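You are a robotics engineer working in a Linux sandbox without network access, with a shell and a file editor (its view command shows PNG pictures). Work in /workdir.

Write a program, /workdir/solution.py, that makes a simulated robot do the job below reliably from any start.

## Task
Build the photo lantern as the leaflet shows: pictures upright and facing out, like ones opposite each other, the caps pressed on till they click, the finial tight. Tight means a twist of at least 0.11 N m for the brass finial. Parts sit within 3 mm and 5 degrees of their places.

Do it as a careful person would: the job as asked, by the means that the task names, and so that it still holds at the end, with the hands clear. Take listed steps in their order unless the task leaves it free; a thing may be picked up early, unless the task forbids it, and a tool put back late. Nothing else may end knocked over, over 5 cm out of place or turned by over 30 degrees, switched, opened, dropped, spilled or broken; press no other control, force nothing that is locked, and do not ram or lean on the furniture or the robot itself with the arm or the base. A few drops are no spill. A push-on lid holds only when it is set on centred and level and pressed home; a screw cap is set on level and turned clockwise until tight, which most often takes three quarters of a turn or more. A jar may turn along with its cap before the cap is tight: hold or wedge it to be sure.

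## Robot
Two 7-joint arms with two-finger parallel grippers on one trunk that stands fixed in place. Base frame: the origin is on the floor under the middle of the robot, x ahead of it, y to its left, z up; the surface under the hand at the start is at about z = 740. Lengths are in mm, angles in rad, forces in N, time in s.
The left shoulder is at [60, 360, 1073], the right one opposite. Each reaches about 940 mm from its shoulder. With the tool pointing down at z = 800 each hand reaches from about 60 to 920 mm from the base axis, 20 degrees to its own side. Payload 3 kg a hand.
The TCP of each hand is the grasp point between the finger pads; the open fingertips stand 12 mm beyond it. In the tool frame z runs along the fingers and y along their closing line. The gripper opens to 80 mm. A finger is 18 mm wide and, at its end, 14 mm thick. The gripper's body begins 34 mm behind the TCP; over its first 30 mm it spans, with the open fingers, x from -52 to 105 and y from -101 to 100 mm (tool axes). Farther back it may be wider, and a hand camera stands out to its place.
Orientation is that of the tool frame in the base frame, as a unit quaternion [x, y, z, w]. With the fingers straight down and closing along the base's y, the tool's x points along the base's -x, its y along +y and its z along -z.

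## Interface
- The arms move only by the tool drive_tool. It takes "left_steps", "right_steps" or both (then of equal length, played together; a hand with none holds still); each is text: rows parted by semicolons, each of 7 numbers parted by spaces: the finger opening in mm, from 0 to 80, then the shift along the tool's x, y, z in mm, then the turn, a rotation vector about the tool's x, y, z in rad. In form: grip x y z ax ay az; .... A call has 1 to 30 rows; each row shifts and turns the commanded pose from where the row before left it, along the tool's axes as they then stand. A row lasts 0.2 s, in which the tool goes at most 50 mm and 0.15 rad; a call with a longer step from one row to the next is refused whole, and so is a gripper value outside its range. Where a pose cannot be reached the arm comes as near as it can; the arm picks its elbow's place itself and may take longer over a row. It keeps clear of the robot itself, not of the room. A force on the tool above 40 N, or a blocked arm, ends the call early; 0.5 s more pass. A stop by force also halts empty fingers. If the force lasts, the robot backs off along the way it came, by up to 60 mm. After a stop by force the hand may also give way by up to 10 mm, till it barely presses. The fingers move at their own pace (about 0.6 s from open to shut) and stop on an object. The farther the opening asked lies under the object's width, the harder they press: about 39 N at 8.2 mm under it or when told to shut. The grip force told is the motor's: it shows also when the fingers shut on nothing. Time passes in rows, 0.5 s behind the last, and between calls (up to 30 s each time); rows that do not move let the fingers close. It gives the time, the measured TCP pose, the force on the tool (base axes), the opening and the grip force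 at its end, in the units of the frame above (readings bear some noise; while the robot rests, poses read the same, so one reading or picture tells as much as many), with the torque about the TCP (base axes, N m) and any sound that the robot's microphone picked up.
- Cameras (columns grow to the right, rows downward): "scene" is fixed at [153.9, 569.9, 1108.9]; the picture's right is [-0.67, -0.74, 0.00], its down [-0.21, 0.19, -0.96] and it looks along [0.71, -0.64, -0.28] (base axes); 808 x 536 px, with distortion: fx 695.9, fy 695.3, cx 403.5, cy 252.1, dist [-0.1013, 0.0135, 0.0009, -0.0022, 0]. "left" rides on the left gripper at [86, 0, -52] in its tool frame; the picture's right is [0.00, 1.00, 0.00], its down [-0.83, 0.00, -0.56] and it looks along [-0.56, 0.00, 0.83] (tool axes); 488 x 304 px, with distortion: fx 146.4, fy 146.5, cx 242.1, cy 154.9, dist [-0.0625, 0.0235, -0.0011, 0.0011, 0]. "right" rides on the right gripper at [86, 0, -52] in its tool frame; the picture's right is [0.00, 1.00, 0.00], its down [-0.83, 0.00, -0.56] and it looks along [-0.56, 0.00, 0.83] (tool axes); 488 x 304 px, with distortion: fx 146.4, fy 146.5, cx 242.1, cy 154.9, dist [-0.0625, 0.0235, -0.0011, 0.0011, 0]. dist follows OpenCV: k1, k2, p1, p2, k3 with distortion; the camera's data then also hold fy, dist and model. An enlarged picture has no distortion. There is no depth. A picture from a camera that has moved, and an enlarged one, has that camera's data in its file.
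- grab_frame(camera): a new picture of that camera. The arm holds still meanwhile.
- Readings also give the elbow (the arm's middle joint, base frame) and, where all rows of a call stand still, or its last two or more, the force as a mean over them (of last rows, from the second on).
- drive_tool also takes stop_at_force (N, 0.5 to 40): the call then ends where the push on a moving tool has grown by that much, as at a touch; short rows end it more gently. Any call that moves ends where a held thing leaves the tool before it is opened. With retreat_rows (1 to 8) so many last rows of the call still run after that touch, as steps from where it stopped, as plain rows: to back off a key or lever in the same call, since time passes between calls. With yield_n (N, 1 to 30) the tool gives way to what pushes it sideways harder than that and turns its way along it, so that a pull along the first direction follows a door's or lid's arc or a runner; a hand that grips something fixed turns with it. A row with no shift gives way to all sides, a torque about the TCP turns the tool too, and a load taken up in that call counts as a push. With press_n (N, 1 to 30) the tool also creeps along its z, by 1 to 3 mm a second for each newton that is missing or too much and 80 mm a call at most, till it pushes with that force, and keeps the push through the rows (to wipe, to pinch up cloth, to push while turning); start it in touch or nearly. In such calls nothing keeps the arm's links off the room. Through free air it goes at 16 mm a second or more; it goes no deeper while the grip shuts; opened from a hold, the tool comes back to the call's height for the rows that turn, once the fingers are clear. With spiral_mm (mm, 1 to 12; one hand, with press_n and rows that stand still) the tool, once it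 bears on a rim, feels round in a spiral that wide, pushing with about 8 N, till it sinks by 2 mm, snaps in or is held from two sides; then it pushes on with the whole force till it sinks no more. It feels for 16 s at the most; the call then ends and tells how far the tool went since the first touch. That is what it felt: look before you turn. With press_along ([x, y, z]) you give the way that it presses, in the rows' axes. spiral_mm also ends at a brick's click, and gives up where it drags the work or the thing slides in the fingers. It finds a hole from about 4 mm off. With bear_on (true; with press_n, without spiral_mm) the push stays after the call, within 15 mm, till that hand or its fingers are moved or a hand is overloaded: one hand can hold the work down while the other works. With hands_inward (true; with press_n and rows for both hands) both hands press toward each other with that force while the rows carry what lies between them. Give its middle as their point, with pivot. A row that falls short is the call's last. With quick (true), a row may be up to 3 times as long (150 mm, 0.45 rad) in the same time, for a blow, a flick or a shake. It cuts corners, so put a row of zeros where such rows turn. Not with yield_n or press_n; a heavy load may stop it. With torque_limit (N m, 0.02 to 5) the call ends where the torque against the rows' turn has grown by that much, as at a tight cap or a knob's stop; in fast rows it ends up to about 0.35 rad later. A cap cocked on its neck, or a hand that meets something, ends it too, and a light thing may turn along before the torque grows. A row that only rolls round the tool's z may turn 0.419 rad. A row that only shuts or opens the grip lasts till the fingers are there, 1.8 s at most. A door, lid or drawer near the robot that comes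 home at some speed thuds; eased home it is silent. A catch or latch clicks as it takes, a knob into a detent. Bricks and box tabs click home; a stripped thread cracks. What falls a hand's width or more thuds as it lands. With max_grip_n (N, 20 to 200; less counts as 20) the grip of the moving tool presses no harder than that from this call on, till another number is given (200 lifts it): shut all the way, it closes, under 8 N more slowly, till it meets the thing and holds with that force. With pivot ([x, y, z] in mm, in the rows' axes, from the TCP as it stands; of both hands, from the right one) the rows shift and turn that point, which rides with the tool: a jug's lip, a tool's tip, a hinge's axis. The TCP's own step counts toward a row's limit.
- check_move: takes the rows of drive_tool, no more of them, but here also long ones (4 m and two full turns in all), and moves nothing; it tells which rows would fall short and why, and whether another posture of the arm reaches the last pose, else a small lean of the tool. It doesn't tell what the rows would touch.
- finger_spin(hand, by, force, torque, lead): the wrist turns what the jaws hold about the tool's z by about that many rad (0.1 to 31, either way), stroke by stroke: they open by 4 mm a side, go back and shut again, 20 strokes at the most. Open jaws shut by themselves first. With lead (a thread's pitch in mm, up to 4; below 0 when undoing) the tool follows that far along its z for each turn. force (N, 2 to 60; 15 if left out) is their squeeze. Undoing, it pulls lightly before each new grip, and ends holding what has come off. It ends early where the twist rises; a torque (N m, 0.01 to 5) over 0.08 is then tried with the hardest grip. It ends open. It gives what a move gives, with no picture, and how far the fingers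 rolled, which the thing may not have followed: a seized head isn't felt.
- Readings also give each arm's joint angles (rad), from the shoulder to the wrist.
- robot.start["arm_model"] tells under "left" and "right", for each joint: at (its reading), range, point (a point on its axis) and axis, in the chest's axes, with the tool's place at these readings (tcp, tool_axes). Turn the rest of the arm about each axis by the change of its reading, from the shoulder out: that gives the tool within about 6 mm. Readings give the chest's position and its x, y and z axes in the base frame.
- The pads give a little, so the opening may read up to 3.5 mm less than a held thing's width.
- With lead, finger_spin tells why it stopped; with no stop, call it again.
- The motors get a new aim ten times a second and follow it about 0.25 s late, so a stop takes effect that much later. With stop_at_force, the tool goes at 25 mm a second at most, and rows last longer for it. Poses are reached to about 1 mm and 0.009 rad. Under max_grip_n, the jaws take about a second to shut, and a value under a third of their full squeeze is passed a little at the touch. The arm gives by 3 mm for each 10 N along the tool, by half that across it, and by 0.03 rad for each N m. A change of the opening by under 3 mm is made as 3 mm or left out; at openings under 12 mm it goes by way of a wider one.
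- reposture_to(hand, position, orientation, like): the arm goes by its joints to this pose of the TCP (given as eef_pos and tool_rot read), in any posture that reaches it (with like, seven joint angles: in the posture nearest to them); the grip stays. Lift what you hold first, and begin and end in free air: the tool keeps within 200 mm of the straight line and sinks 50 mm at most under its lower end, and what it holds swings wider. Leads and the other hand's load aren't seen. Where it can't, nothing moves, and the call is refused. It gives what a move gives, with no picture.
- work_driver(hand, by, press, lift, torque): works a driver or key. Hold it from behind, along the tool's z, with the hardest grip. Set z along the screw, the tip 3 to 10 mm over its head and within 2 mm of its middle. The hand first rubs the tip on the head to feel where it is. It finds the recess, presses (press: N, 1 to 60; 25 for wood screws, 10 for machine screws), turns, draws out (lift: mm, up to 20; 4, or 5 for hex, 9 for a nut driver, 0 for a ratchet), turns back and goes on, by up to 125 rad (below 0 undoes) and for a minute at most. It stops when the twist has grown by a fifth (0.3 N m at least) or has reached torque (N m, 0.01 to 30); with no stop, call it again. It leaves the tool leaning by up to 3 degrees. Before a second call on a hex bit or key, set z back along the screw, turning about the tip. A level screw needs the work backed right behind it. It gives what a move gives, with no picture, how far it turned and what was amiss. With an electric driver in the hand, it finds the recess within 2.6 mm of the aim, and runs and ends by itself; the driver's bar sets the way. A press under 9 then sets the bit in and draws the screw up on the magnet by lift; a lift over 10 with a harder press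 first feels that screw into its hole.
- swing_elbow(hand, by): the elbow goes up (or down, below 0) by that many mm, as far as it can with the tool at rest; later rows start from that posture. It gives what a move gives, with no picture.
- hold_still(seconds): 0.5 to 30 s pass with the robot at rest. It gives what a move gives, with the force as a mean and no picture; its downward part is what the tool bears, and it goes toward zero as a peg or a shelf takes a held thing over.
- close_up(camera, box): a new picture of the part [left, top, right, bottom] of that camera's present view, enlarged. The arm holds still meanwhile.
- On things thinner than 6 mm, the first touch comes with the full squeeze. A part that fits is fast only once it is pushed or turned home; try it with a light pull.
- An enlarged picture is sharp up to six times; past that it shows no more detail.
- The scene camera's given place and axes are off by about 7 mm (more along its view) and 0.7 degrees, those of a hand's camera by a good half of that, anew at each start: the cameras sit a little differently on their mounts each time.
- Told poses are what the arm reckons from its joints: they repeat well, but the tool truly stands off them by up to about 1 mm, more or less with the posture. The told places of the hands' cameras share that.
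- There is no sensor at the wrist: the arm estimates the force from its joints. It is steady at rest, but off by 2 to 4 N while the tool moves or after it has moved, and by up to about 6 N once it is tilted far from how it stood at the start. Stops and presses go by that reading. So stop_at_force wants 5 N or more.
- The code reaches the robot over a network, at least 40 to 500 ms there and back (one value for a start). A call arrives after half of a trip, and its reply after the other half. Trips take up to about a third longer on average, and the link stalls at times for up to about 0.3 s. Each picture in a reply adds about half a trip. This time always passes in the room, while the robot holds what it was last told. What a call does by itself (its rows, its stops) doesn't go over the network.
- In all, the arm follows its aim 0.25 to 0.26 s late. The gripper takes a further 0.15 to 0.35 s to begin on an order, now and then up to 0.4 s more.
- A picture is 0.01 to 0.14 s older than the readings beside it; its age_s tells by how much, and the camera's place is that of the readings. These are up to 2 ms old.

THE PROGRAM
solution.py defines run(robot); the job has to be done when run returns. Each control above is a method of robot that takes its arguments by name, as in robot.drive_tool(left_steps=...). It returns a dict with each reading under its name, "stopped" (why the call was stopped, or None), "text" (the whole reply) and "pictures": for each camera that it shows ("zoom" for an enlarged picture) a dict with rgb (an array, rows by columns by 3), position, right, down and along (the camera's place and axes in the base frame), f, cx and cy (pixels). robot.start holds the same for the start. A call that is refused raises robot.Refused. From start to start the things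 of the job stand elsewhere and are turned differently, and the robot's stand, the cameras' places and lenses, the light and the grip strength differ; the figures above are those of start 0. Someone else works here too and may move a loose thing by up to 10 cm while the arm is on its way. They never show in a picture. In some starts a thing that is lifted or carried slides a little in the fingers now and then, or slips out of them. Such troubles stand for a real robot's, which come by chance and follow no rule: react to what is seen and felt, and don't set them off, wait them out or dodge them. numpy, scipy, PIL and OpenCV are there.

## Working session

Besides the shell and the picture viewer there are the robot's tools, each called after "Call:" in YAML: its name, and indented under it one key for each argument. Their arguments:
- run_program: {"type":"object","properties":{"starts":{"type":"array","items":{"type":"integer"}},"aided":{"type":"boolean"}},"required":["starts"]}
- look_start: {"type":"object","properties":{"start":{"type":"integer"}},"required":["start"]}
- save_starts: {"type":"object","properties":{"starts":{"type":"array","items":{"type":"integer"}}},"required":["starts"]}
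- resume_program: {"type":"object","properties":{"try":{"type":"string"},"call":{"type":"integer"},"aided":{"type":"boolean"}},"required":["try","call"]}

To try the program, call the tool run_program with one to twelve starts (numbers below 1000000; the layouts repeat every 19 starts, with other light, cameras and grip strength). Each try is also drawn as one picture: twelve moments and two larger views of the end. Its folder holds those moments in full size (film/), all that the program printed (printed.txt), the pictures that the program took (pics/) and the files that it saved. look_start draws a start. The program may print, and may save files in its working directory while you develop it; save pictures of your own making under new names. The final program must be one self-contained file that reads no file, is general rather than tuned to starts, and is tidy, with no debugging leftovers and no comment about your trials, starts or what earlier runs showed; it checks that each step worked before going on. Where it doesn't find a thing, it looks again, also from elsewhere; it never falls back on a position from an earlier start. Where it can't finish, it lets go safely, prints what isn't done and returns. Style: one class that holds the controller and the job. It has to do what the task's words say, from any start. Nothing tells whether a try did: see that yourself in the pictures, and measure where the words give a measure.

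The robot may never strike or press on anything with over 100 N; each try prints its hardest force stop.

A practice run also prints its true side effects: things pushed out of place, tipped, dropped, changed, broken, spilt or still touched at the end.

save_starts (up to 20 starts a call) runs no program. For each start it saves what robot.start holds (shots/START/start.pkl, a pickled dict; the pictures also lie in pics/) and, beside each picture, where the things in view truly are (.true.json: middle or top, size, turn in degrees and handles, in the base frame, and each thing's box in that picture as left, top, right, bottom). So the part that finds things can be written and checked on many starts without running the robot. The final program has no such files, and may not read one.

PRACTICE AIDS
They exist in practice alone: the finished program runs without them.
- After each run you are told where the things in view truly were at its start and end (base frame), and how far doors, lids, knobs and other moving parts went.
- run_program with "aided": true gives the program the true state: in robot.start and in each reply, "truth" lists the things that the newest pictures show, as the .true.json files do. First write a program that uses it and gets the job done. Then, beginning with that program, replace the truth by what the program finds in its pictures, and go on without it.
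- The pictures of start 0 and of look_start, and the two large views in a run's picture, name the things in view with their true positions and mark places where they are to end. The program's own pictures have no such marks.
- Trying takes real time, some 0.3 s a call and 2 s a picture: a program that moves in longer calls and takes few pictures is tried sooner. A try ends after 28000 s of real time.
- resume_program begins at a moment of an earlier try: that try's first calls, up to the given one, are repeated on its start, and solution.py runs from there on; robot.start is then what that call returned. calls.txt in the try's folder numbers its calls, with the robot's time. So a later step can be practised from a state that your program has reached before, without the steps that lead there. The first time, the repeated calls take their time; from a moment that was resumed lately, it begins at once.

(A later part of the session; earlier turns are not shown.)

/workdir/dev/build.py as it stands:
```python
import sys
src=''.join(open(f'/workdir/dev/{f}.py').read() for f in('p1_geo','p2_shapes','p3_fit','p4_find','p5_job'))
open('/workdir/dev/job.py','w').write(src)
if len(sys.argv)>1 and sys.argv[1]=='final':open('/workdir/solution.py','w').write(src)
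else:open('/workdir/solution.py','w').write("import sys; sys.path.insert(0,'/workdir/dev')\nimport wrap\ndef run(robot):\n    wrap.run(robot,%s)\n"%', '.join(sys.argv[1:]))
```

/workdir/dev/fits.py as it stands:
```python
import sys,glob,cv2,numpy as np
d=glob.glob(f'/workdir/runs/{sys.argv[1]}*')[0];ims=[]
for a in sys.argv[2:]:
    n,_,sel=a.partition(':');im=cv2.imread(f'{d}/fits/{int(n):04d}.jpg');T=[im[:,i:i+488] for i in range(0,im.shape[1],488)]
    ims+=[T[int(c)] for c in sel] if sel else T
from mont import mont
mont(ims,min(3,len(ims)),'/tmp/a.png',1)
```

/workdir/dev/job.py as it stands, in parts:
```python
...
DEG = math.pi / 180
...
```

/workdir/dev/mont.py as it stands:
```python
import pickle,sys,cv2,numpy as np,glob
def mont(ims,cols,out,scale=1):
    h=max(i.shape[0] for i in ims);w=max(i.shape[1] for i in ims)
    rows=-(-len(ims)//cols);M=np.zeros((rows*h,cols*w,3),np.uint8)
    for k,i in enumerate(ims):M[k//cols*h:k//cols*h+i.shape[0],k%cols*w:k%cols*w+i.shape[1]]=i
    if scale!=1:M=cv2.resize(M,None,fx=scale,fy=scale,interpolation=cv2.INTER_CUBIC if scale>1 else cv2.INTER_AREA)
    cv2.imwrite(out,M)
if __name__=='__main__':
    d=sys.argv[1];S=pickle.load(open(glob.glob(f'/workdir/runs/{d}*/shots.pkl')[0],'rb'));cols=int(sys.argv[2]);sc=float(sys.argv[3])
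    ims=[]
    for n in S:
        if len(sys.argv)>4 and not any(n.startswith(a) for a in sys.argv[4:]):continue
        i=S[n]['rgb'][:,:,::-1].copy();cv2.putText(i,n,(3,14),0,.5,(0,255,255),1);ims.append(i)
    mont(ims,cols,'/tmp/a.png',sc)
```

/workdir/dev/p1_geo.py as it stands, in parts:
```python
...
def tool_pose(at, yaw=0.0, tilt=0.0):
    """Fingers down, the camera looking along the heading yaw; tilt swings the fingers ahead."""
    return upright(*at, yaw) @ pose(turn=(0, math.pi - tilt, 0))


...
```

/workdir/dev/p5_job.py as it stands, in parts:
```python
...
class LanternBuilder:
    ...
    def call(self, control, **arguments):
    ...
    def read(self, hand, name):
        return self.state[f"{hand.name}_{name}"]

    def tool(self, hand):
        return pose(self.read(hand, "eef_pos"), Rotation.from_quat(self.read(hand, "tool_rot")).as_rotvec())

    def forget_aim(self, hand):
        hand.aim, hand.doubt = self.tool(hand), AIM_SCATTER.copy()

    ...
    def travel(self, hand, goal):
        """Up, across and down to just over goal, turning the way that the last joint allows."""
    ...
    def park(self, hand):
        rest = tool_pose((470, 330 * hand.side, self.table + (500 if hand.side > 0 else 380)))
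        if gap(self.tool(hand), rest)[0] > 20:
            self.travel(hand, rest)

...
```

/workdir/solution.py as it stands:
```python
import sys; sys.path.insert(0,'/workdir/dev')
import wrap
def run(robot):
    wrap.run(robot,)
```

```bash
cd /workdir/dev; python3 fits.py 023_start15 93:0123 94:0123 92:023; grep -v " aim" ../runs/023_start15/log.txt | awk '/PLAN dog/{c++} c>=1' | grep -E "^#|PLAN" | awk '/PLAN hills/{h++} h<3' | cut -c1-190 | grep -E "PLAN|take|reach_for" | head -50
```

```text
PLAN dog left cost 9.3 from [769.9  271.42 748.71] seat [45. -0. 24.] tilt 20 spot [  0.   -18.    86.88] yaw 82>-86 stretch 627 703 lean -1 (6.9s)
#317 t360.6 r travel<park<reach_for n8  p[470.2,-329.0,1120.6] F[1.7,0.8,-0.6] Mz-0.06 w80.1/0.0 q2.40,-0.01  
#318 t363.9 l travel<reach_for<grasp n13  p[686.4,264.7,902.0] F[0.2,0.2,0.1] Mz0.1 w12.2/0.1 q1.88,1.89  
#320 t365.8 l travel<reach_for<grasp n4  p[765.5,253.6,901.7] F[-1.3,0.5,-0.3] Mz-0.3 w12.2/0.0 q1.53,1.83  
#322 t367.6 l reach_for<grasp<take n4  p[765.7,253.4,856.8] F[1.0,1.2,0.5] Mz-0.05 w12.2/0.1 q1.53,1.85  
#324 t369.5 l reach_for<grasp<take n1 {'stop_at_force': 9} p[765.8,253.2,834.9] F[-0.3,1.0,-0.4] Mz-0.14 w12.2/0.1 q1.52,1.87  
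#325 t370.8 l set_grip<grasp<take n2  p[765.8,253.1,835.0] F[-0.3,1.1,-0.3] Mz-0.13 w1.4/24.0 q1.52,1.87  
#326 t372.9 l take n7  p[765.6,253.6,856.3] F[-0.1,0.1,-1.5] Mz-0.32 w1.4/24.4 q1.53,1.85  
PLAN dog left cost 10.0 from [842.48 149.5  748.73] seat [-45.   0.  24.] tilt 10 spot [ 0.   18.   85.89] yaw -97>-86 stretch 701 638 lean 5 (0.6s)
#364 t413.5 l travel<reach_for<grasp n7  p[766.6,178.0,901.9] F[-0.6,0.6,0.1] Mz-0.12 w12.4/0.1 q1.52,-1.32  
#366 t415.3 l travel<reach_for<grasp n4  p[845.7,166.9,902.5] F[-0.4,1.4,-0.3] Mz-0.03 w12.4/0.1 q1.03,-1.36  
#368 t417.1 l reach_for<grasp<take n4  p[845.6,166.8,856.8] F[0.6,1.5,-0.1] Mz-0.25 w12.4/0.1 q1.02,-1.37  
#370 t419.1 l reach_for<grasp<take n1 {'stop_at_force': 9} p[845.6,167.4,835.3] F[-0.8,0.9,0.9] Mz0.23 w12.4/0.1 q1.01,-1.37  
#371 t420.6 l set_grip<grasp<take n2  p[845.1,167.5,835.2] F[0.7,0.1,1.2] Mz0.02 w1.7/24.2 q1.00,-1.38  
#372 t422.7 l take n7  p[845.9,167.0,854.7] F[0.3,0.9,0.3] Mz-0.14 w1.4/23.9 q1.02,-1.37  
PLAN hills left cost 5.9 from [757.31 161.25 748.73] seat [ -0. -45.  24.] tilt 10 spot [ 0.   18.   85.89] yaw -97>4 stretch 629 685 lean 1 (1.3s)
#402 t452.0 l travel<reach_for<grasp n8  p[678.6,189.6,899.2] F[0.3,-0.5,0.8] Mz0.2 w12.4/0.1 q1.88,-1.31  
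PLAN hills left cost 13.4 from [869.55 259.39 748.73] seat [ -0. -45.  24.] tilt 10 spot [ 0.   18.   85.89] yaw -95>4 stretch 705 684 lean 8 (1.3s)
#418 t471.7 r travel<park<reach_for n8  p[470.1,-330.0,1120.8] F[0.9,0.9,-0.4] Mz0.09 w80.1/0.0 q2.40,-0.02  
#419 t475.4 l travel<reach_for<grasp n15  p[793.8,287.0,902.4] F[-0.5,1.3,-0.7] Mz-0.08 w12.4/0.0 q1.50,-1.44  
#421 t477.3 l travel<reach_for<grasp n4  p[872.9,275.2,902.6] F[-0.6,0.5,0.1] Mz-0.11 w12.4/0.1 q0.80,-1.50  
#423 t479.1 l reach_for<grasp<take n4  p[873.2,276.6,856.9] F[-0.4,1.0,1.0] Mz0.01 w12.4/0.1 q0.77,-1.50  
#425 t481.1 l reach_for<grasp<take n1 {'stop_at_force': 9} p[873.0,276.5,835.4] F[-0.2,0.0,0.5] Mz0.16 w12.4/0.1 q0.75,-1.51  
#426 t482.6 l set_grip<grasp<take n2  p[872.9,276.7,835.3] F[0.0,-0.1,0.0] Mz0.23 w1.4/23.6 q0.75,-1.51  
#427 t484.5 l take n6  p[873.5,276.0,855.0] F[0.7,0.2,-0.3] Mz-0.11 w1.4/24.1 q0.76,-1.50  
```

View /tmp/a.png

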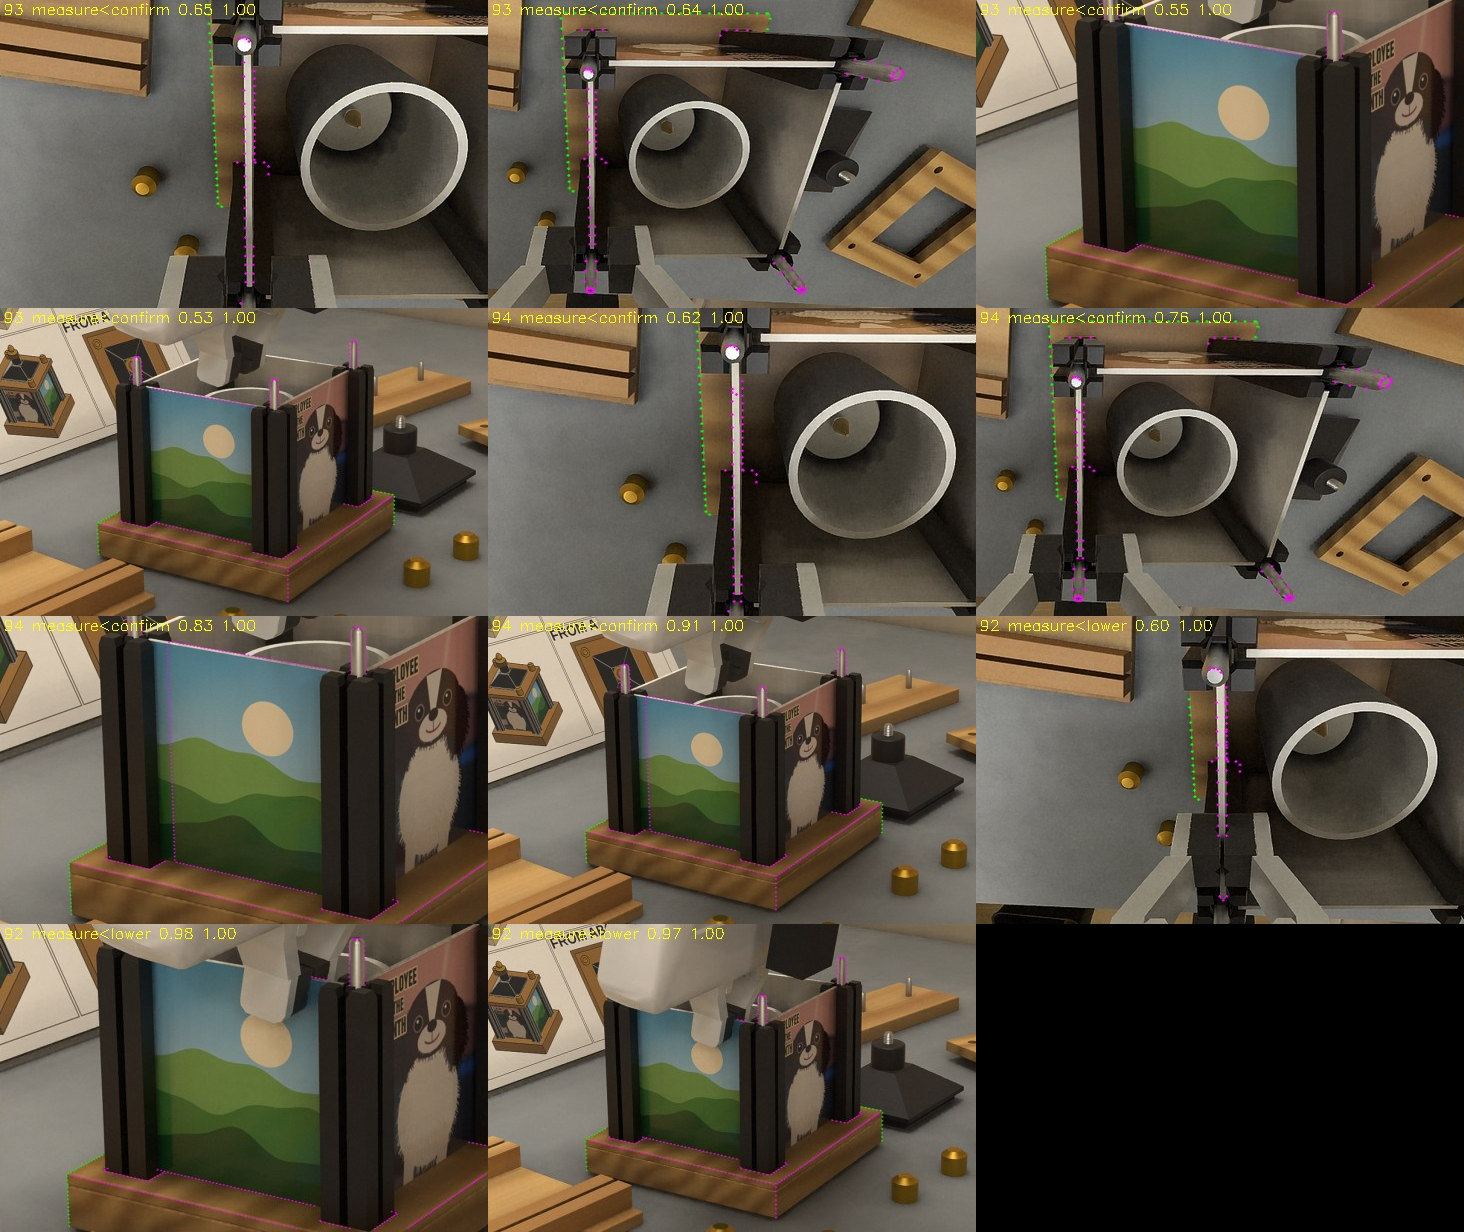

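```bash
cd /workdir/runs; grep -v " aim" 023_start5/log.txt | grep -B12 -A8 "base is not where" | cut -c1-230; echo ......; grep -v " aim" 023_start5/log.txt | grep -B12 -A3 "hand met" | cut -c1-230; echo .....;  grep -v " aim" 023_start5/log.txt | grep -E "click_on|TEXT|spin" | cut -c1-260
```

```text
  off<line_up 0.37 112.51 5.3
#328 t305.9 r lower n1 {'stop_at_force': 7} p[672.5,37.1,956.3] F[-1.2,-0.9,-1.0] Mz0.12 w17.7/37.8 q1.65,0.44  
#329 t307.9 r lower n7 {'stop_at_force': 7} p[671.8,37.2,947.3] F[-0.5,-0.1,0.1] Mz0.18 w17.7/37.7 q1.66,0.45  
#330 t312.6 r lower n20 {'stop_at_force': 7} p[670.9,36.7,851.3] F[-1.3,-1.2,0.8] Mz0.07 w17.7/38.0 q1.66,0.53  
#331 t314.4 r lower n6 {'stop_at_force': 7} p[670.9,36.8,846.7] F[-1.6,-4.5,5.8] Mz0.13 w17.7/38.0 q1.65,0.53  
  off<lower 1.00 1.50 5.8
#332 t331.2 r press<lower n5 {'press_n': 9,'spiral_mm': 2.5} p[665.5,39.1,846.5] F[-2.3,0.3,8.9] Mz0.0 w17.7/38.5 q1.68,0.53  {'the right tool went since the first touch': [-5.5, 2.1, -0.2]}
    TEXT the right tool went since the first touch: [-5.5, 2.1, -0.2]
#333 t332.3 r lower n2 {'stop_at_force': 10} p[665.8,39.6,846.5] F[-4.2,-1.0,13.9] Mz0.2 w17.7/37.6 q1.67,0.54  
  off<lower 6.80 1.30 13.1
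#334 t333.1 r lower n1  p[665.8,39.6,846.5] F[-3.6,-0.8,13.2] Mz0.17 w17.7/38.1 q1.67,0.54  
  fit60 measure<lower 0.47 r0.74/62 r0.74/46 s0.71/76 s0.65/48 r0.00/26 r0.07/29 s0.20/49 s0.11/57 base=[-1.38  0.37 -0.11 -0.77  0.12  4.4 ] part=[ 0.14 -0.03  0.48  0.54  2.65 -0.28] scene=[-0.6   1.52 -1.92 -0.79  0.11  0.22]
REPORT Setback: the base is not where it was. | call 338
#339 t336.3 r back_off<back_off n6  p[665.2,38.6,858.5] F[-1.9,2.9,-1.9] Mz0.03 w17.7/38.0 q1.68,0.52  
#340 t338.5 r back_off<back_off n8  p[665.9,38.6,971.6] F[-1.0,1.3,-2.2] Mz0.03 w17.7/37.9 q1.68,0.44  
#341 t341.8 r travel<park<survey n13  p[468.4,-329.7,1119.6] F[-0.9,0.5,0.3] Mz0.13 w17.7/37.7 q2.41,-0.02  
#342 t344.2 l travel<survey<find_base n9  p[621.5,189.7,1030.3] F[1.0,0.4,0.7] Mz0.24 w79.8/0.1 q2.16,0.41  
#349 t347.8 l travel<survey<find_base n8  p[619.6,-40.4,1030.0] F[0.1,1.5,-0.1] Mz0.08 w79.8/0.0 q1.71,0.86  
  base? 0.75 [723.52  16.  ]
  base? 0.22 [ 633.98 -252.39]
  base? 0.15 [791.78 286.77]
......
  off<lower 0.50 -0.75 4.4
#580 t586.0 r set_grip<let_go<finish n2  p[682.7,-3.3,856.6] F[1.1,-0.4,0.5] Mz-0.03 w35.4/0.0 q1.47,-1.33  
#581 t587.6 r let_go<finish n5  p[682.5,-3.0,886.7] F[-0.9,-0.5,-0.7] Mz-0.08 w35.4/0.1 q1.47,-1.34  
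  fit103 measure<confirm 0.81 r0.77/199 r0.76/179 s0.81/436 s0.80/267 r0.90/49 r1.00/10 s1.00/10 s1.00/40 base=[-0.02 -0.18  0.26 -0.09 -0.04  0.7 ] part=[-0.03  0.69 -0.46 -0.74 -0.41  3.95] scene=[-0.38 -0.27 -0.2   0.26  0.44  
  fit104 measure<confirm 0.80 r0.77/199 r0.76/179 s0.81/436 s0.79/267 r0.88/49 r1.00/10 s1.00/10 s1.00/40 base=[-0.03 -0.18  0.26 -0.08 -0.04  0.76] part=[-0.03  0.69 -0.49 -0.42 -0.05  3.83] scene=[-0.37 -0.28 -0.21  0.2   0.41  
  off<confirm 0.52 -0.72 3.4
==== cap call 585 real 753 cpu 66
PLAN cap right cost 6.4 from [693.91 -97.6  739.98] seat [ 45. -45. 120.] tilt 15 spot [ 0.    0.   16.44] yaw 90>25 stretch 593 668 lean -0 (6.8s)
#586 t598.7 r travel<reach_for<grasp n8  p[694.8,-98.0,899.4] F[-0.5,1.1,-0.3] Mz-0.09 w28.2/0.0 q1.73,-1.26  
  fit105 locate<follow 0.96 r0.96/67 thing=[ 1.06  0.69  0.03  0.   -0.    0.  ]
#588 t600.8 r reach_for<grasp<take n7  p[698.3,-95.0,796.8] F[-0.9,-4.2,1.1] Mz0.21 w28.2/0.2 q1.72,-1.32 stopped in row 7 (right hand): the force on the tool passed its limit at 44 N (the reading {'stops so far': '1, the hardest 
    TEXT stops so far: 1, the hardest at 44 N | stopped in row 7 (right hand): the force on the tool passed its limit at 44 N (the readings are from after the stop); the commanded pose is now the measured one
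REPORT Setback: the hand met something over the cap. | call 588
#589 t602.8 r back_off<back_off n7  p[699.0,-94.1,818.7] F[0.5,-0.9,-0.4] Mz-0.11 w28.2/0.1 q1.72,-1.30  {'stops so far': '1, the hardest at 44 N'}
#590 t604.9 r back_off<back_off n7  p[698.4,-94.3,901.7] F[0.2,-1.4,0.3] Mz-0.04 w28.2/0.0 q1.74,-1.28  {'stops so far': '1, the hardest at 44 N'}
#591 t607.5 l travel<survey<find_base n10  p[619.3,189.1,1030.4] F[-0.2,0.2,0.6] Mz0.09 w80.1/0.1 q2.14,-0.00  {'stops so far': '1, the hardest at 44 N'}
.....
    TEXT the right tool went since the first touch: [-5.5, 2.1, -0.2]
    TEXT stops so far: 1, the hardest at 44 N | stopped in row 7 (right hand): the force on the tool passed its limit at 44 N (the readings are from after the stop); the commanded pose is now the measured one
#639 t656.0 r set_grip<click_on<finish n2  p[783.7,-4.9,906.7] F[-0.1,-1.3,0.1] Mz-0.04 w0.0/28.7 q1.09,0.07  {'stops so far': '1, the hardest at 44 N'}
#640 t657.2 r click_on<finish n3  p[781.6,-6.3,893.3] F[0.5,0.5,0.2] Mz-0.03 w0.0/29.0 q1.11,0.07  {'stops so far': '1, the hardest at 44 N'}
#641 t659.4 r click_on<finish n8 {'stop_at_force': 7} p[782.1,-5.9,888.2] F[-0.3,0.0,1.0] Mz0.01 w0.0/28.6 q1.10,0.07 stopped in row 8 (right hand): the force on the tool changed by as much as was asked; the  {'stops so far': '1, the hardest at 44 N'}
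#642 t662.0 r press<click_on<finish n10 {'press_n': 29} p[782.5,-5.5,886.7] F[-8.2,-5.1,30.2] Mz0.05 w0.0/28.1 q1.12,0.07  {'heard': 'snap', 'stops so far': '1, the hardest at 44 N'}
    TEXT heard: snap | stops so far: 1, the hardest at 44 N
#643 t663.5 r click_on<finish n4  p[780.8,-7.1,891.4] F[0.4,-0.1,0.6] Mz0.11 w0.0/29.1 q1.10,0.08  {'stops so far': '1, the hardest at 44 N'}
#685 t706.8 l set_grip<click_on<finish n2  p[745.0,75.7,903.6] F[0.6,1.7,-1.2] Mz0.03 w0.0/29.0 q1.37,-0.44  {'stops so far': '1, the hardest at 44 N'}
#686 t708.0 l click_on<finish n3  p[745.4,76.4,892.9] F[-1.1,0.4,-0.1] Mz0.11 w0.0/29.2 q1.37,-0.44  {'stops so far': '1, the hardest at 44 N'}
#687 t710.2 l click_on<finish n8 {'stop_at_force': 7} p[745.4,76.2,888.2] F[0.1,1.4,1.3] Mz0.12 w0.0/29.1 q1.37,-0.44 stopped in row 8 (left hand): the force on the tool changed by as much as was asked; the c {'stops so far': '1, the hardest at 44 N'}
#688 t712.8 l press<click_on<finish n10 {'press_n': 29} p[745.5,76.9,886.7] F[-7.5,6.4,27.9] Mz0.13 w0.0/28.8 q1.38,-0.43  {'heard': 'snap', 'stops so far': '1, the hardest at 44 N'}
    TEXT heard: snap | stops so far: 1, the hardest at 44 N
#689 t714.3 l click_on<finish n4  p[744.8,75.5,897.1] F[-0.9,0.0,0.2] Mz0.12 w0.0/28.6 q1.37,-0.45  {'stops so far': '1, the hardest at 44 N'}
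#724 t755.8 r set_grip<click_on<finish n2  p[702.0,-42.9,905.6] F[0.6,-0.4,-1.2] Mz-0.04 w0.0/29.1 q1.81,-0.17  {'stops so far': '1, the hardest at 44 N'}
#725 t757.0 r click_on<finish n3  p[697.4,-44.5,892.0] F[0.6,-0.3,-0.5] Mz0.03 w0.0/29.0 q1.83,-0.17  {'stops so far': '1, the hardest at 44 N'}
#726 t759.2 r click_on<finish n8 {'stop_at_force': 7} p[697.7,-44.2,888.1] F[0.2,0.9,-0.4] Mz-0.08 w0.0/29.8 q1.83,-0.17 stopped in row 8 (right hand): the force on the tool changed by as much as was asked; the  {'stops so far': '1, the hardest at 44 N'}
#727 t761.9 r press<click_on<finish n10 {'press_n': 29} p[697.8,-44.3,886.7] F[-9.3,-4.4,28.0] Mz0.06 w0.0/29.8 q1.83,-0.18  {'heard': 'snap', 'stops so far': '1, the hardest at 44 N'}
    TEXT heard: snap | stops so far: 1, the hardest at 44 N
#728 t763.3 r click_on<finish n4  p[698.2,-44.1,894.6] F[0.4,-1.0,-0.2] Mz0.02 w0.0/29.2 q1.82,-0.16  {'stops so far': '1, the hardest at 44 N'}
    TEXT the right forearm leant on something, up to 33 N | stops so far: 2, the hardest at 44 N | stopped in row 13 (right hand): the arm was blocked; the commanded pose is now the measured one
    TEXT the right forearm leant on something, up to 29 N | stops so far: 3, the hardest at 44 N | stopped in row 7 (right hand): the arm was blocked; the commanded pose is now the measured one
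    TEXT the right forearm leant on something, up to 19 N | stops so far: 4, the hardest at 44 N | stopped in row 8 (right hand): the arm was blocked; the commanded pose is now the measured one
#810 t840.4 l set_grip<click_on<finish n2  p[663.6,38.8,903.7] F[-0.6,1.1,0.0] Mz0.0 w0.0/28.9 q1.69,-1.04  {'stops so far': '4, the hardest at 44 N'}
#811 t841.6 l click_on<finish n3  p[662.9,39.3,892.9] F[-0.5,1.7,0.8] Mz0.15 w0.0/29.5 q1.69,-1.05  {'stops so far': '4, the hardest at 44 N'}
#812 t843.9 l click_on<finish n8 {'stop_at_force': 7} p[663.3,38.6,888.0] F[0.9,1.1,1.1] Mz-0.01 w0.0/29.7 q1.69,-1.05 stopped in row 8 (left hand): the force on the tool changed by as much as was asked; the c {'stops so far': '4, the hardest at 44 N'}
#813 t846.5 l press<click_on<finish n10 {'press_n': 29} p[663.3,38.8,886.7] F[-8.5,5.9,29.9] Mz-0.03 w0.0/30.3 q1.69,-1.06  {'heard': 'snap', 'stops so far': '4, the hardest at 44 N'}
    TEXT heard: snap | stops so far: 4, the hardest at 44 N
#814 t847.9 l click_on<finish n4  p[663.0,39.1,897.2] F[-0.6,0.7,-0.7] Mz-0.01 w0.0/29.6 q1.69,-1.05  {'stops so far': '4, the hardest at 44 N'}
    TEXT stops so far: 4, the hardest at 44 N | fingers rolled: 18.675 | strokes: 7
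    TEXT stops so far: 4, the hardest at 44 N | fingers rolled: 15.533 | strokes: 6
    TEXT stops so far: 4, the hardest at 44 N | fingers rolled: 3.211 | strokes: 4 | stopped: the twist at the wrist rose to the torque asked for
    TEXT stops so far: 4, the hardest at 44 N | fingers rolled: 0.052 | strokes: 2 | stopped: the twist at the wrist rose to the torque asked for
```

```bash
cd /workdir/dev; grep -v " aim" ../runs/023_start5/log.txt | awk '/^#30[0-9]|^#31/{f=1} /^#328/{f=0} f' | cut -c1-200 | head -24; grep -h "off<lower" ../runs/023_start*/log.txt | awk '{printf "%s/%s ", $2,$3}'; cat > /tmp/t1.py <<'E'
def main(b):
    h=b.hands[1];b.park(b.hands[0])
    def show(t):b.log('SHOW',t,b.read(h,'eef_pos'),b.read(h,'elbow'),b.read(h,'joint angles'),b.state['t'])
    def drift():
        for x,y,yaw,tilt in [(-100, 0, 0, 28), (-70, -20, 50, 10), (-40, 30, 0, 0), (-30, 70, -85, 5)]:
            b.travel(h,tool_pose((740+x,-y,990),-yaw*DEG,tilt*DEG))
    drift();show('drift')
    for i in range(2):
        try:r=b.call('swing_elbow',hand='right',by=100);show('swing')
        except Setback as e:b.log(e)
    b.forget_aim(h)
    b.travel(h,tool_pose((600,-330,1120)));show('park')
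    drift();show('drift')
    q=b.read(h,'joint angles');T=b.tool(h);w=T[:3,3]-207*T[:3,2]-h.shoulder
    b.call('reposture_to',hand='right',position=b.read(h,'eef_pos'),orientation=b.read(h,'tool_rot'),like=[math.atan2(w[1],w[0]),q[1],0,q[3],0,q[5],q[6]]);show('rep')
    b.forget_aim(h)
    b.travel(h,tool_pose((620,-190,1030),tilt=12*DEG));show('survey')
    try:r=b.call('swing_elbow',hand='right',by=100);show('swing')
    except Setback as e:b.log(e)
E
python3 build.py "None,0,'/tmp/t1.py'"
```

```text
#300 t285.1 r line_up n1  p[672.2,37.4,961.4] F[-2.6,0.2,0.1] Mz0.15 w17.7/37.5 q1.64,0.41  
  fit55 measure<line_up 0.89 r0.78/76 r0.96/49 r0.95/85 s0.82/114 s0.73/49 r1.00/12 r1.00/36 r1.00/20 s0.96/55 s1.00/44 base=[ 0.05 -0.31  0.05 -0.02 -0.03  0.34] part=[ 0.11  0.04 -0.1  -0.53 -0.06 -
  off<line_up 0.38 114.00 0.9
#306 t287.3 r lower n1 {'stop_at_force': 7} p[671.1,36.8,958.1] F[-1.1,-0.4,-0.2] Mz0.11 w17.7/38.4 q1.65,0.41  
#307 t289.2 r lower n6 {'stop_at_force': 7} p[671.6,36.8,949.5] F[-0.8,-0.5,0.3] Mz0.08 w17.7/38.1 q1.65,0.42  
#308 t293.8 r lower n20 {'stop_at_force': 7} p[671.7,37.0,854.9] F[0.0,-0.7,0.2] Mz0.09 w17.7/37.4 q1.65,0.50  
#309 t295.6 r lower n6 {'stop_at_force': 7} p[671.7,37.2,846.6] F[-0.4,0.6,1.6] Mz-0.07 w17.7/38.0 q1.65,0.51  
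  off<lower 0.72 -0.61 2.8
#310 t296.4 r lower n1  p[671.6,37.2,846.6] F[-0.1,0.7,2.1] Mz-0.05 w17.7/37.9 q1.65,0.51  
  fit56 measure<lower 0.82 r0.74/68 r0.73/48 s0.69/78 s0.77/48 r1.00/36 r0.97/36 s1.00/21 s1.00/38 base=[-0.54  0.03  0.25 -0.37 -0.12  0.16] part=[ 0.29 -0.05 -0.35  0.34  0.23 -1.67] scene=[-0.12 -0
  fit57 measure<lower 0.89 r0.70/69 r0.65/52 s0.97/88 s0.98/53 r1.00/36 r0.94/35 s1.00/21 s1.00/38 base=[-0.65  0.06  0.2  -0.46 -0.08 -0.1 ] part=[ -0.71   0.16  -4.22  -3.    -2.01 -20.8 ] scene=[-0
  off<lower 0.88 3.47 20.0
#315 t300.0 r travel<line_up n6  p[671.4,36.9,969.4] F[-0.2,0.7,-0.4] Mz0.09 w17.7/37.4 q1.64,0.43  
  fit58 measure<line_up 0.86 r0.78/68 r0.88/48 r0.80/80 s0.85/117 s0.76/45 r0.92/12 r0.97/40 r0.97/29 s0.92/38 s0.98/44 base=[0.52 0.24 0.14 0.28 0.03 1.32] part=[-0.03  0.09  0.46 -1.36  6.04  2.04] 
  off<line_up 0.86 125.70 7.4
#321 t302.7 r line_up n1 {'stop_at_force': 9} p[671.4,36.7,957.7] F[-0.5,-0.1,-0.5] Mz0.11 w17.7/38.0 q1.66,0.44  
#322 t303.5 r line_up n1  p[671.6,36.7,958.2] F[-0.5,0.0,-0.5] Mz0.12 w17.7/37.5 q1.66,0.44  
  fit59 measure<line_up 0.86 r0.71/69 r0.88/49 r0.94/86 s0.81/118 s0.75/56 r1.00/13 r0.97/38 r1.00/24 s0.89/54 s1.00/44 base=[-0.15 -0.14  0.03 -0.   -0.02 -0.54] part=[ 0.48 -0.08  1.39  3.03  4.06  
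  off<line_up 0.37 112.51 5.3
0.40/0.23 0.44/0.18 0.25/0.59 0.33/0.55 0.59/-0.79 0.74/-0.72 0.20/-0.84 0.42/-0.52 0.67/-0.54 0.66/-0.58 0.34/-0.53 0.41/-0.68 0.47/0.65 0.54/0.42 0.28/0.92 0.22/0.48 0.43/0.54 0.35/0.43 0.98/1.60 0.84/0.53 0.62/-0.26 0.50/-0.60 0.82/0.92 0.88/1.16 0.22/1.13 0.38/1.31 0.47/1.51 0.66/1.27 0.59/0.86 0.41/0.87 0.37/-0.05 0.39/0.02 0.58/6.28 0.36/6.26 0.63/-0.15 0.56/-0.03 0.77/0.39 0.42/0.51 0.23/0.04 0.29/-0.56 0.58/-0.41 0.43/-0.68 0.29/-0.14 0.20/-0.46 0.66/-0.82 0.96/-0.73 1.03/0.94 0.74/0.36 0.32/0.61 0.54/0.42 1.05/1.01 0.94/0.36 0.91/0.68 1.06/0.39 1.06/0.45 0.87/0.40 0.45/0.28 0.31/0.53 0.54/-0.56 0.40/-0.72 0.57/-0.74 0.64/-0.73 0.63/-0.74 0.60/-0.56 1.24/-0.10 0.62/-0.16 1.55/0.62 1.80/0.46 1.57/1.27 1.61/0.60 0.48/0.82 0.36/0.63 0.50/0.89 0.46/0.86 0.69/-0.24 0.77/-0.14 0.43/0.46 0.53/0.56 0.61/-0.45 0.33/-0.49 1.00/-0.46 0.57/-0.84 1.40/-0.53 0.65/-0.68 0.72/-0.61 0.88/3.47 1.00/1.50 6.80/1.30 0.65/-0.73 0.77/-0.61 0.34/0.66 0.23/0.59 0.82/0.71 0.77/0.43 0.51/0.64 0.32/0.31 0.47/0.52 0.74/0.13 0.18/-0.99 0.50/-0.75 0.43/0.81 0.15/0.70 0.18/0.89 0.36/0.83 0.28/0.79 0.38/0.58 0.18/0.74 0.47/0.79 0.41/0.32 0.32/0.04 0.31/6.27 0.03/6.31 
```

Call:
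run_program:
  starts: [1]

```text
start 1: the program ran to its end; ended at 35 s after 15 calls; force stops 0; side effects: none; picture: runs/024_start1/film.png
truly, at the start (base frame, mm): lantern base middle [719.0, 31.0, 804.0], turned -91.0 degrees; battery tea light middle [605.0, 171.0, 760.0], turned -166.0 degrees; diffuser tube middle [651.0, 264.0, 775.0], turned -147.0 degrees; top frame middle [745.0, -329.0, 752.0], turned -99.0 degrees; lantern roof middle [724.0, -103.0, 766.0], turned -96.0 degrees; corner post middle [857.0, -4.0, 798.0], turned -80.0 degrees; dog picture pane middle [751.0, 344.0, 791.0], turned -88.0 degrees; corner post middle [866.0, -60.0, 798.0], turned -80.0 degrees; hills picture pane middle [755.0, 232.0, 791.0], turned -88.0 degrees; corner post middle [875.0, -115.0, 798.0], turned -80.0 degrees; dog picture pane middle [845.0, 236.0, 791.0], turned -88.0 degrees; corner post middle [884.0, -170.0, 798.0], turned -80.0 degrees; hills picture pane middle [841.0, 347.0, 791.0], turned -88.0 degrees; push cap middle [597.0, 77.0, 747.0], turned -161.0 degrees; push cap middle [597.0, 117.0, 747.0], turned 177.0 degrees; push cap middle [596.0, -10.0, 747.0], turned -177.0 degrees
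truly, at the end (base frame, mm): lantern base middle [719.0, 31.0, 804.0], turned -91.0 degrees; battery tea light middle [605.0, 171.0, 760.0], turned -166.0 degrees; diffuser tube middle [651.0, 264.0, 775.0], turned -147.0 degrees; top frame middle [745.0, -329.0, 752.0], turned -99.0 degrees; lantern roof middle [724.0, -103.0, 766.0], turned -96.0 degrees; corner post middle [857.0, -4.0, 798.0], turned -80.0 degrees; dog picture pane middle [751.0, 344.0, 791.0], turned -88.0 degrees; corner post middle [866.0, -60.0, 798.0], turned -80.0 degrees; hills picture pane middle [755.0, 232.0, 791.0], turned -88.0 degrees; corner post middle [875.0, -115.0, 798.0], turned -80.0 degrees; dog picture pane middle [845.0, 236.0, 791.0], turned -88.0 degrees; corner post middle [884.0, -170.0, 798.0], turned -80.0 degrees; hills picture pane middle [841.0, 347.0, 791.0], turned -88.0 degrees; push cap middle [597.0, 77.0, 747.0], turned -161.0 degrees; push cap middle [597.0, 117.0, 747.0], turned 177.0 degrees; push cap middle [596.0, -10.0, 747.0], turned -177.0 degrees
```

```bash
cd /workdir/runs; grep -E "SHOW|TEXT|refus|Error" 024*/log.txt | cut -c1-300
```

```text
SHOW drift [709.6, -69.9, 990.0] [298.0, -313.9, 1292.2] [0.037, 0.602, 0.468, 1.497, -0.209, 1.058, -0.956] 12.5
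    TEXT right hand out of reach, approached as far as the arm can: row 1
SHOW swing [709.7, -70.0, 990.1] [288.1, -290.9, 1296.9] [0.209, 0.567, 0.243, 1.499, -0.061, 1.045, -1.037] 13.8
    TEXT right hand out of reach, approached as far as the arm can: row 1
SHOW swing [709.7, -69.8, 990.0] [288.1, -290.9, 1296.9] [0.209, 0.567, 0.244, 1.501, -0.063, 1.045, -1.037] 14.7
SHOW park [601.1, -330.6, 1120.3] [126.9, -356.1, 1393.1] [0.065, -0.049, -0.009, 2.0, -0.005, 1.19, 0.054] 18.0
SHOW drift [710.4, -70.2, 989.7] [302.1, -320.0, 1289.0] [-0.005, 0.62, 0.524, 1.489, -0.246, 1.068, -0.941] 29.3
    TEXT 
SHOW rep [710.2, -70.4, 989.4] [285.0, -283.0, 1297.0] [0.278, 0.564, 0.155, 1.494, 0.002, 1.052, -1.077] 30.8
SHOW survey [619.9, -190.1, 1029.7] [157.0, -328.1, 1383.0] [0.368, 0.063, -0.061, 2.164, -0.094, 0.71, 0.372] 34.0
    TEXT right hand out of reach, approached as far as the arm can: row 1
SHOW swing [619.9, -190.0, 1029.7] [157.0, -328.1, 1383.0] [0.368, 0.063, -0.061, 2.164, -0.094, 0.712, 0.37] 35.0
```

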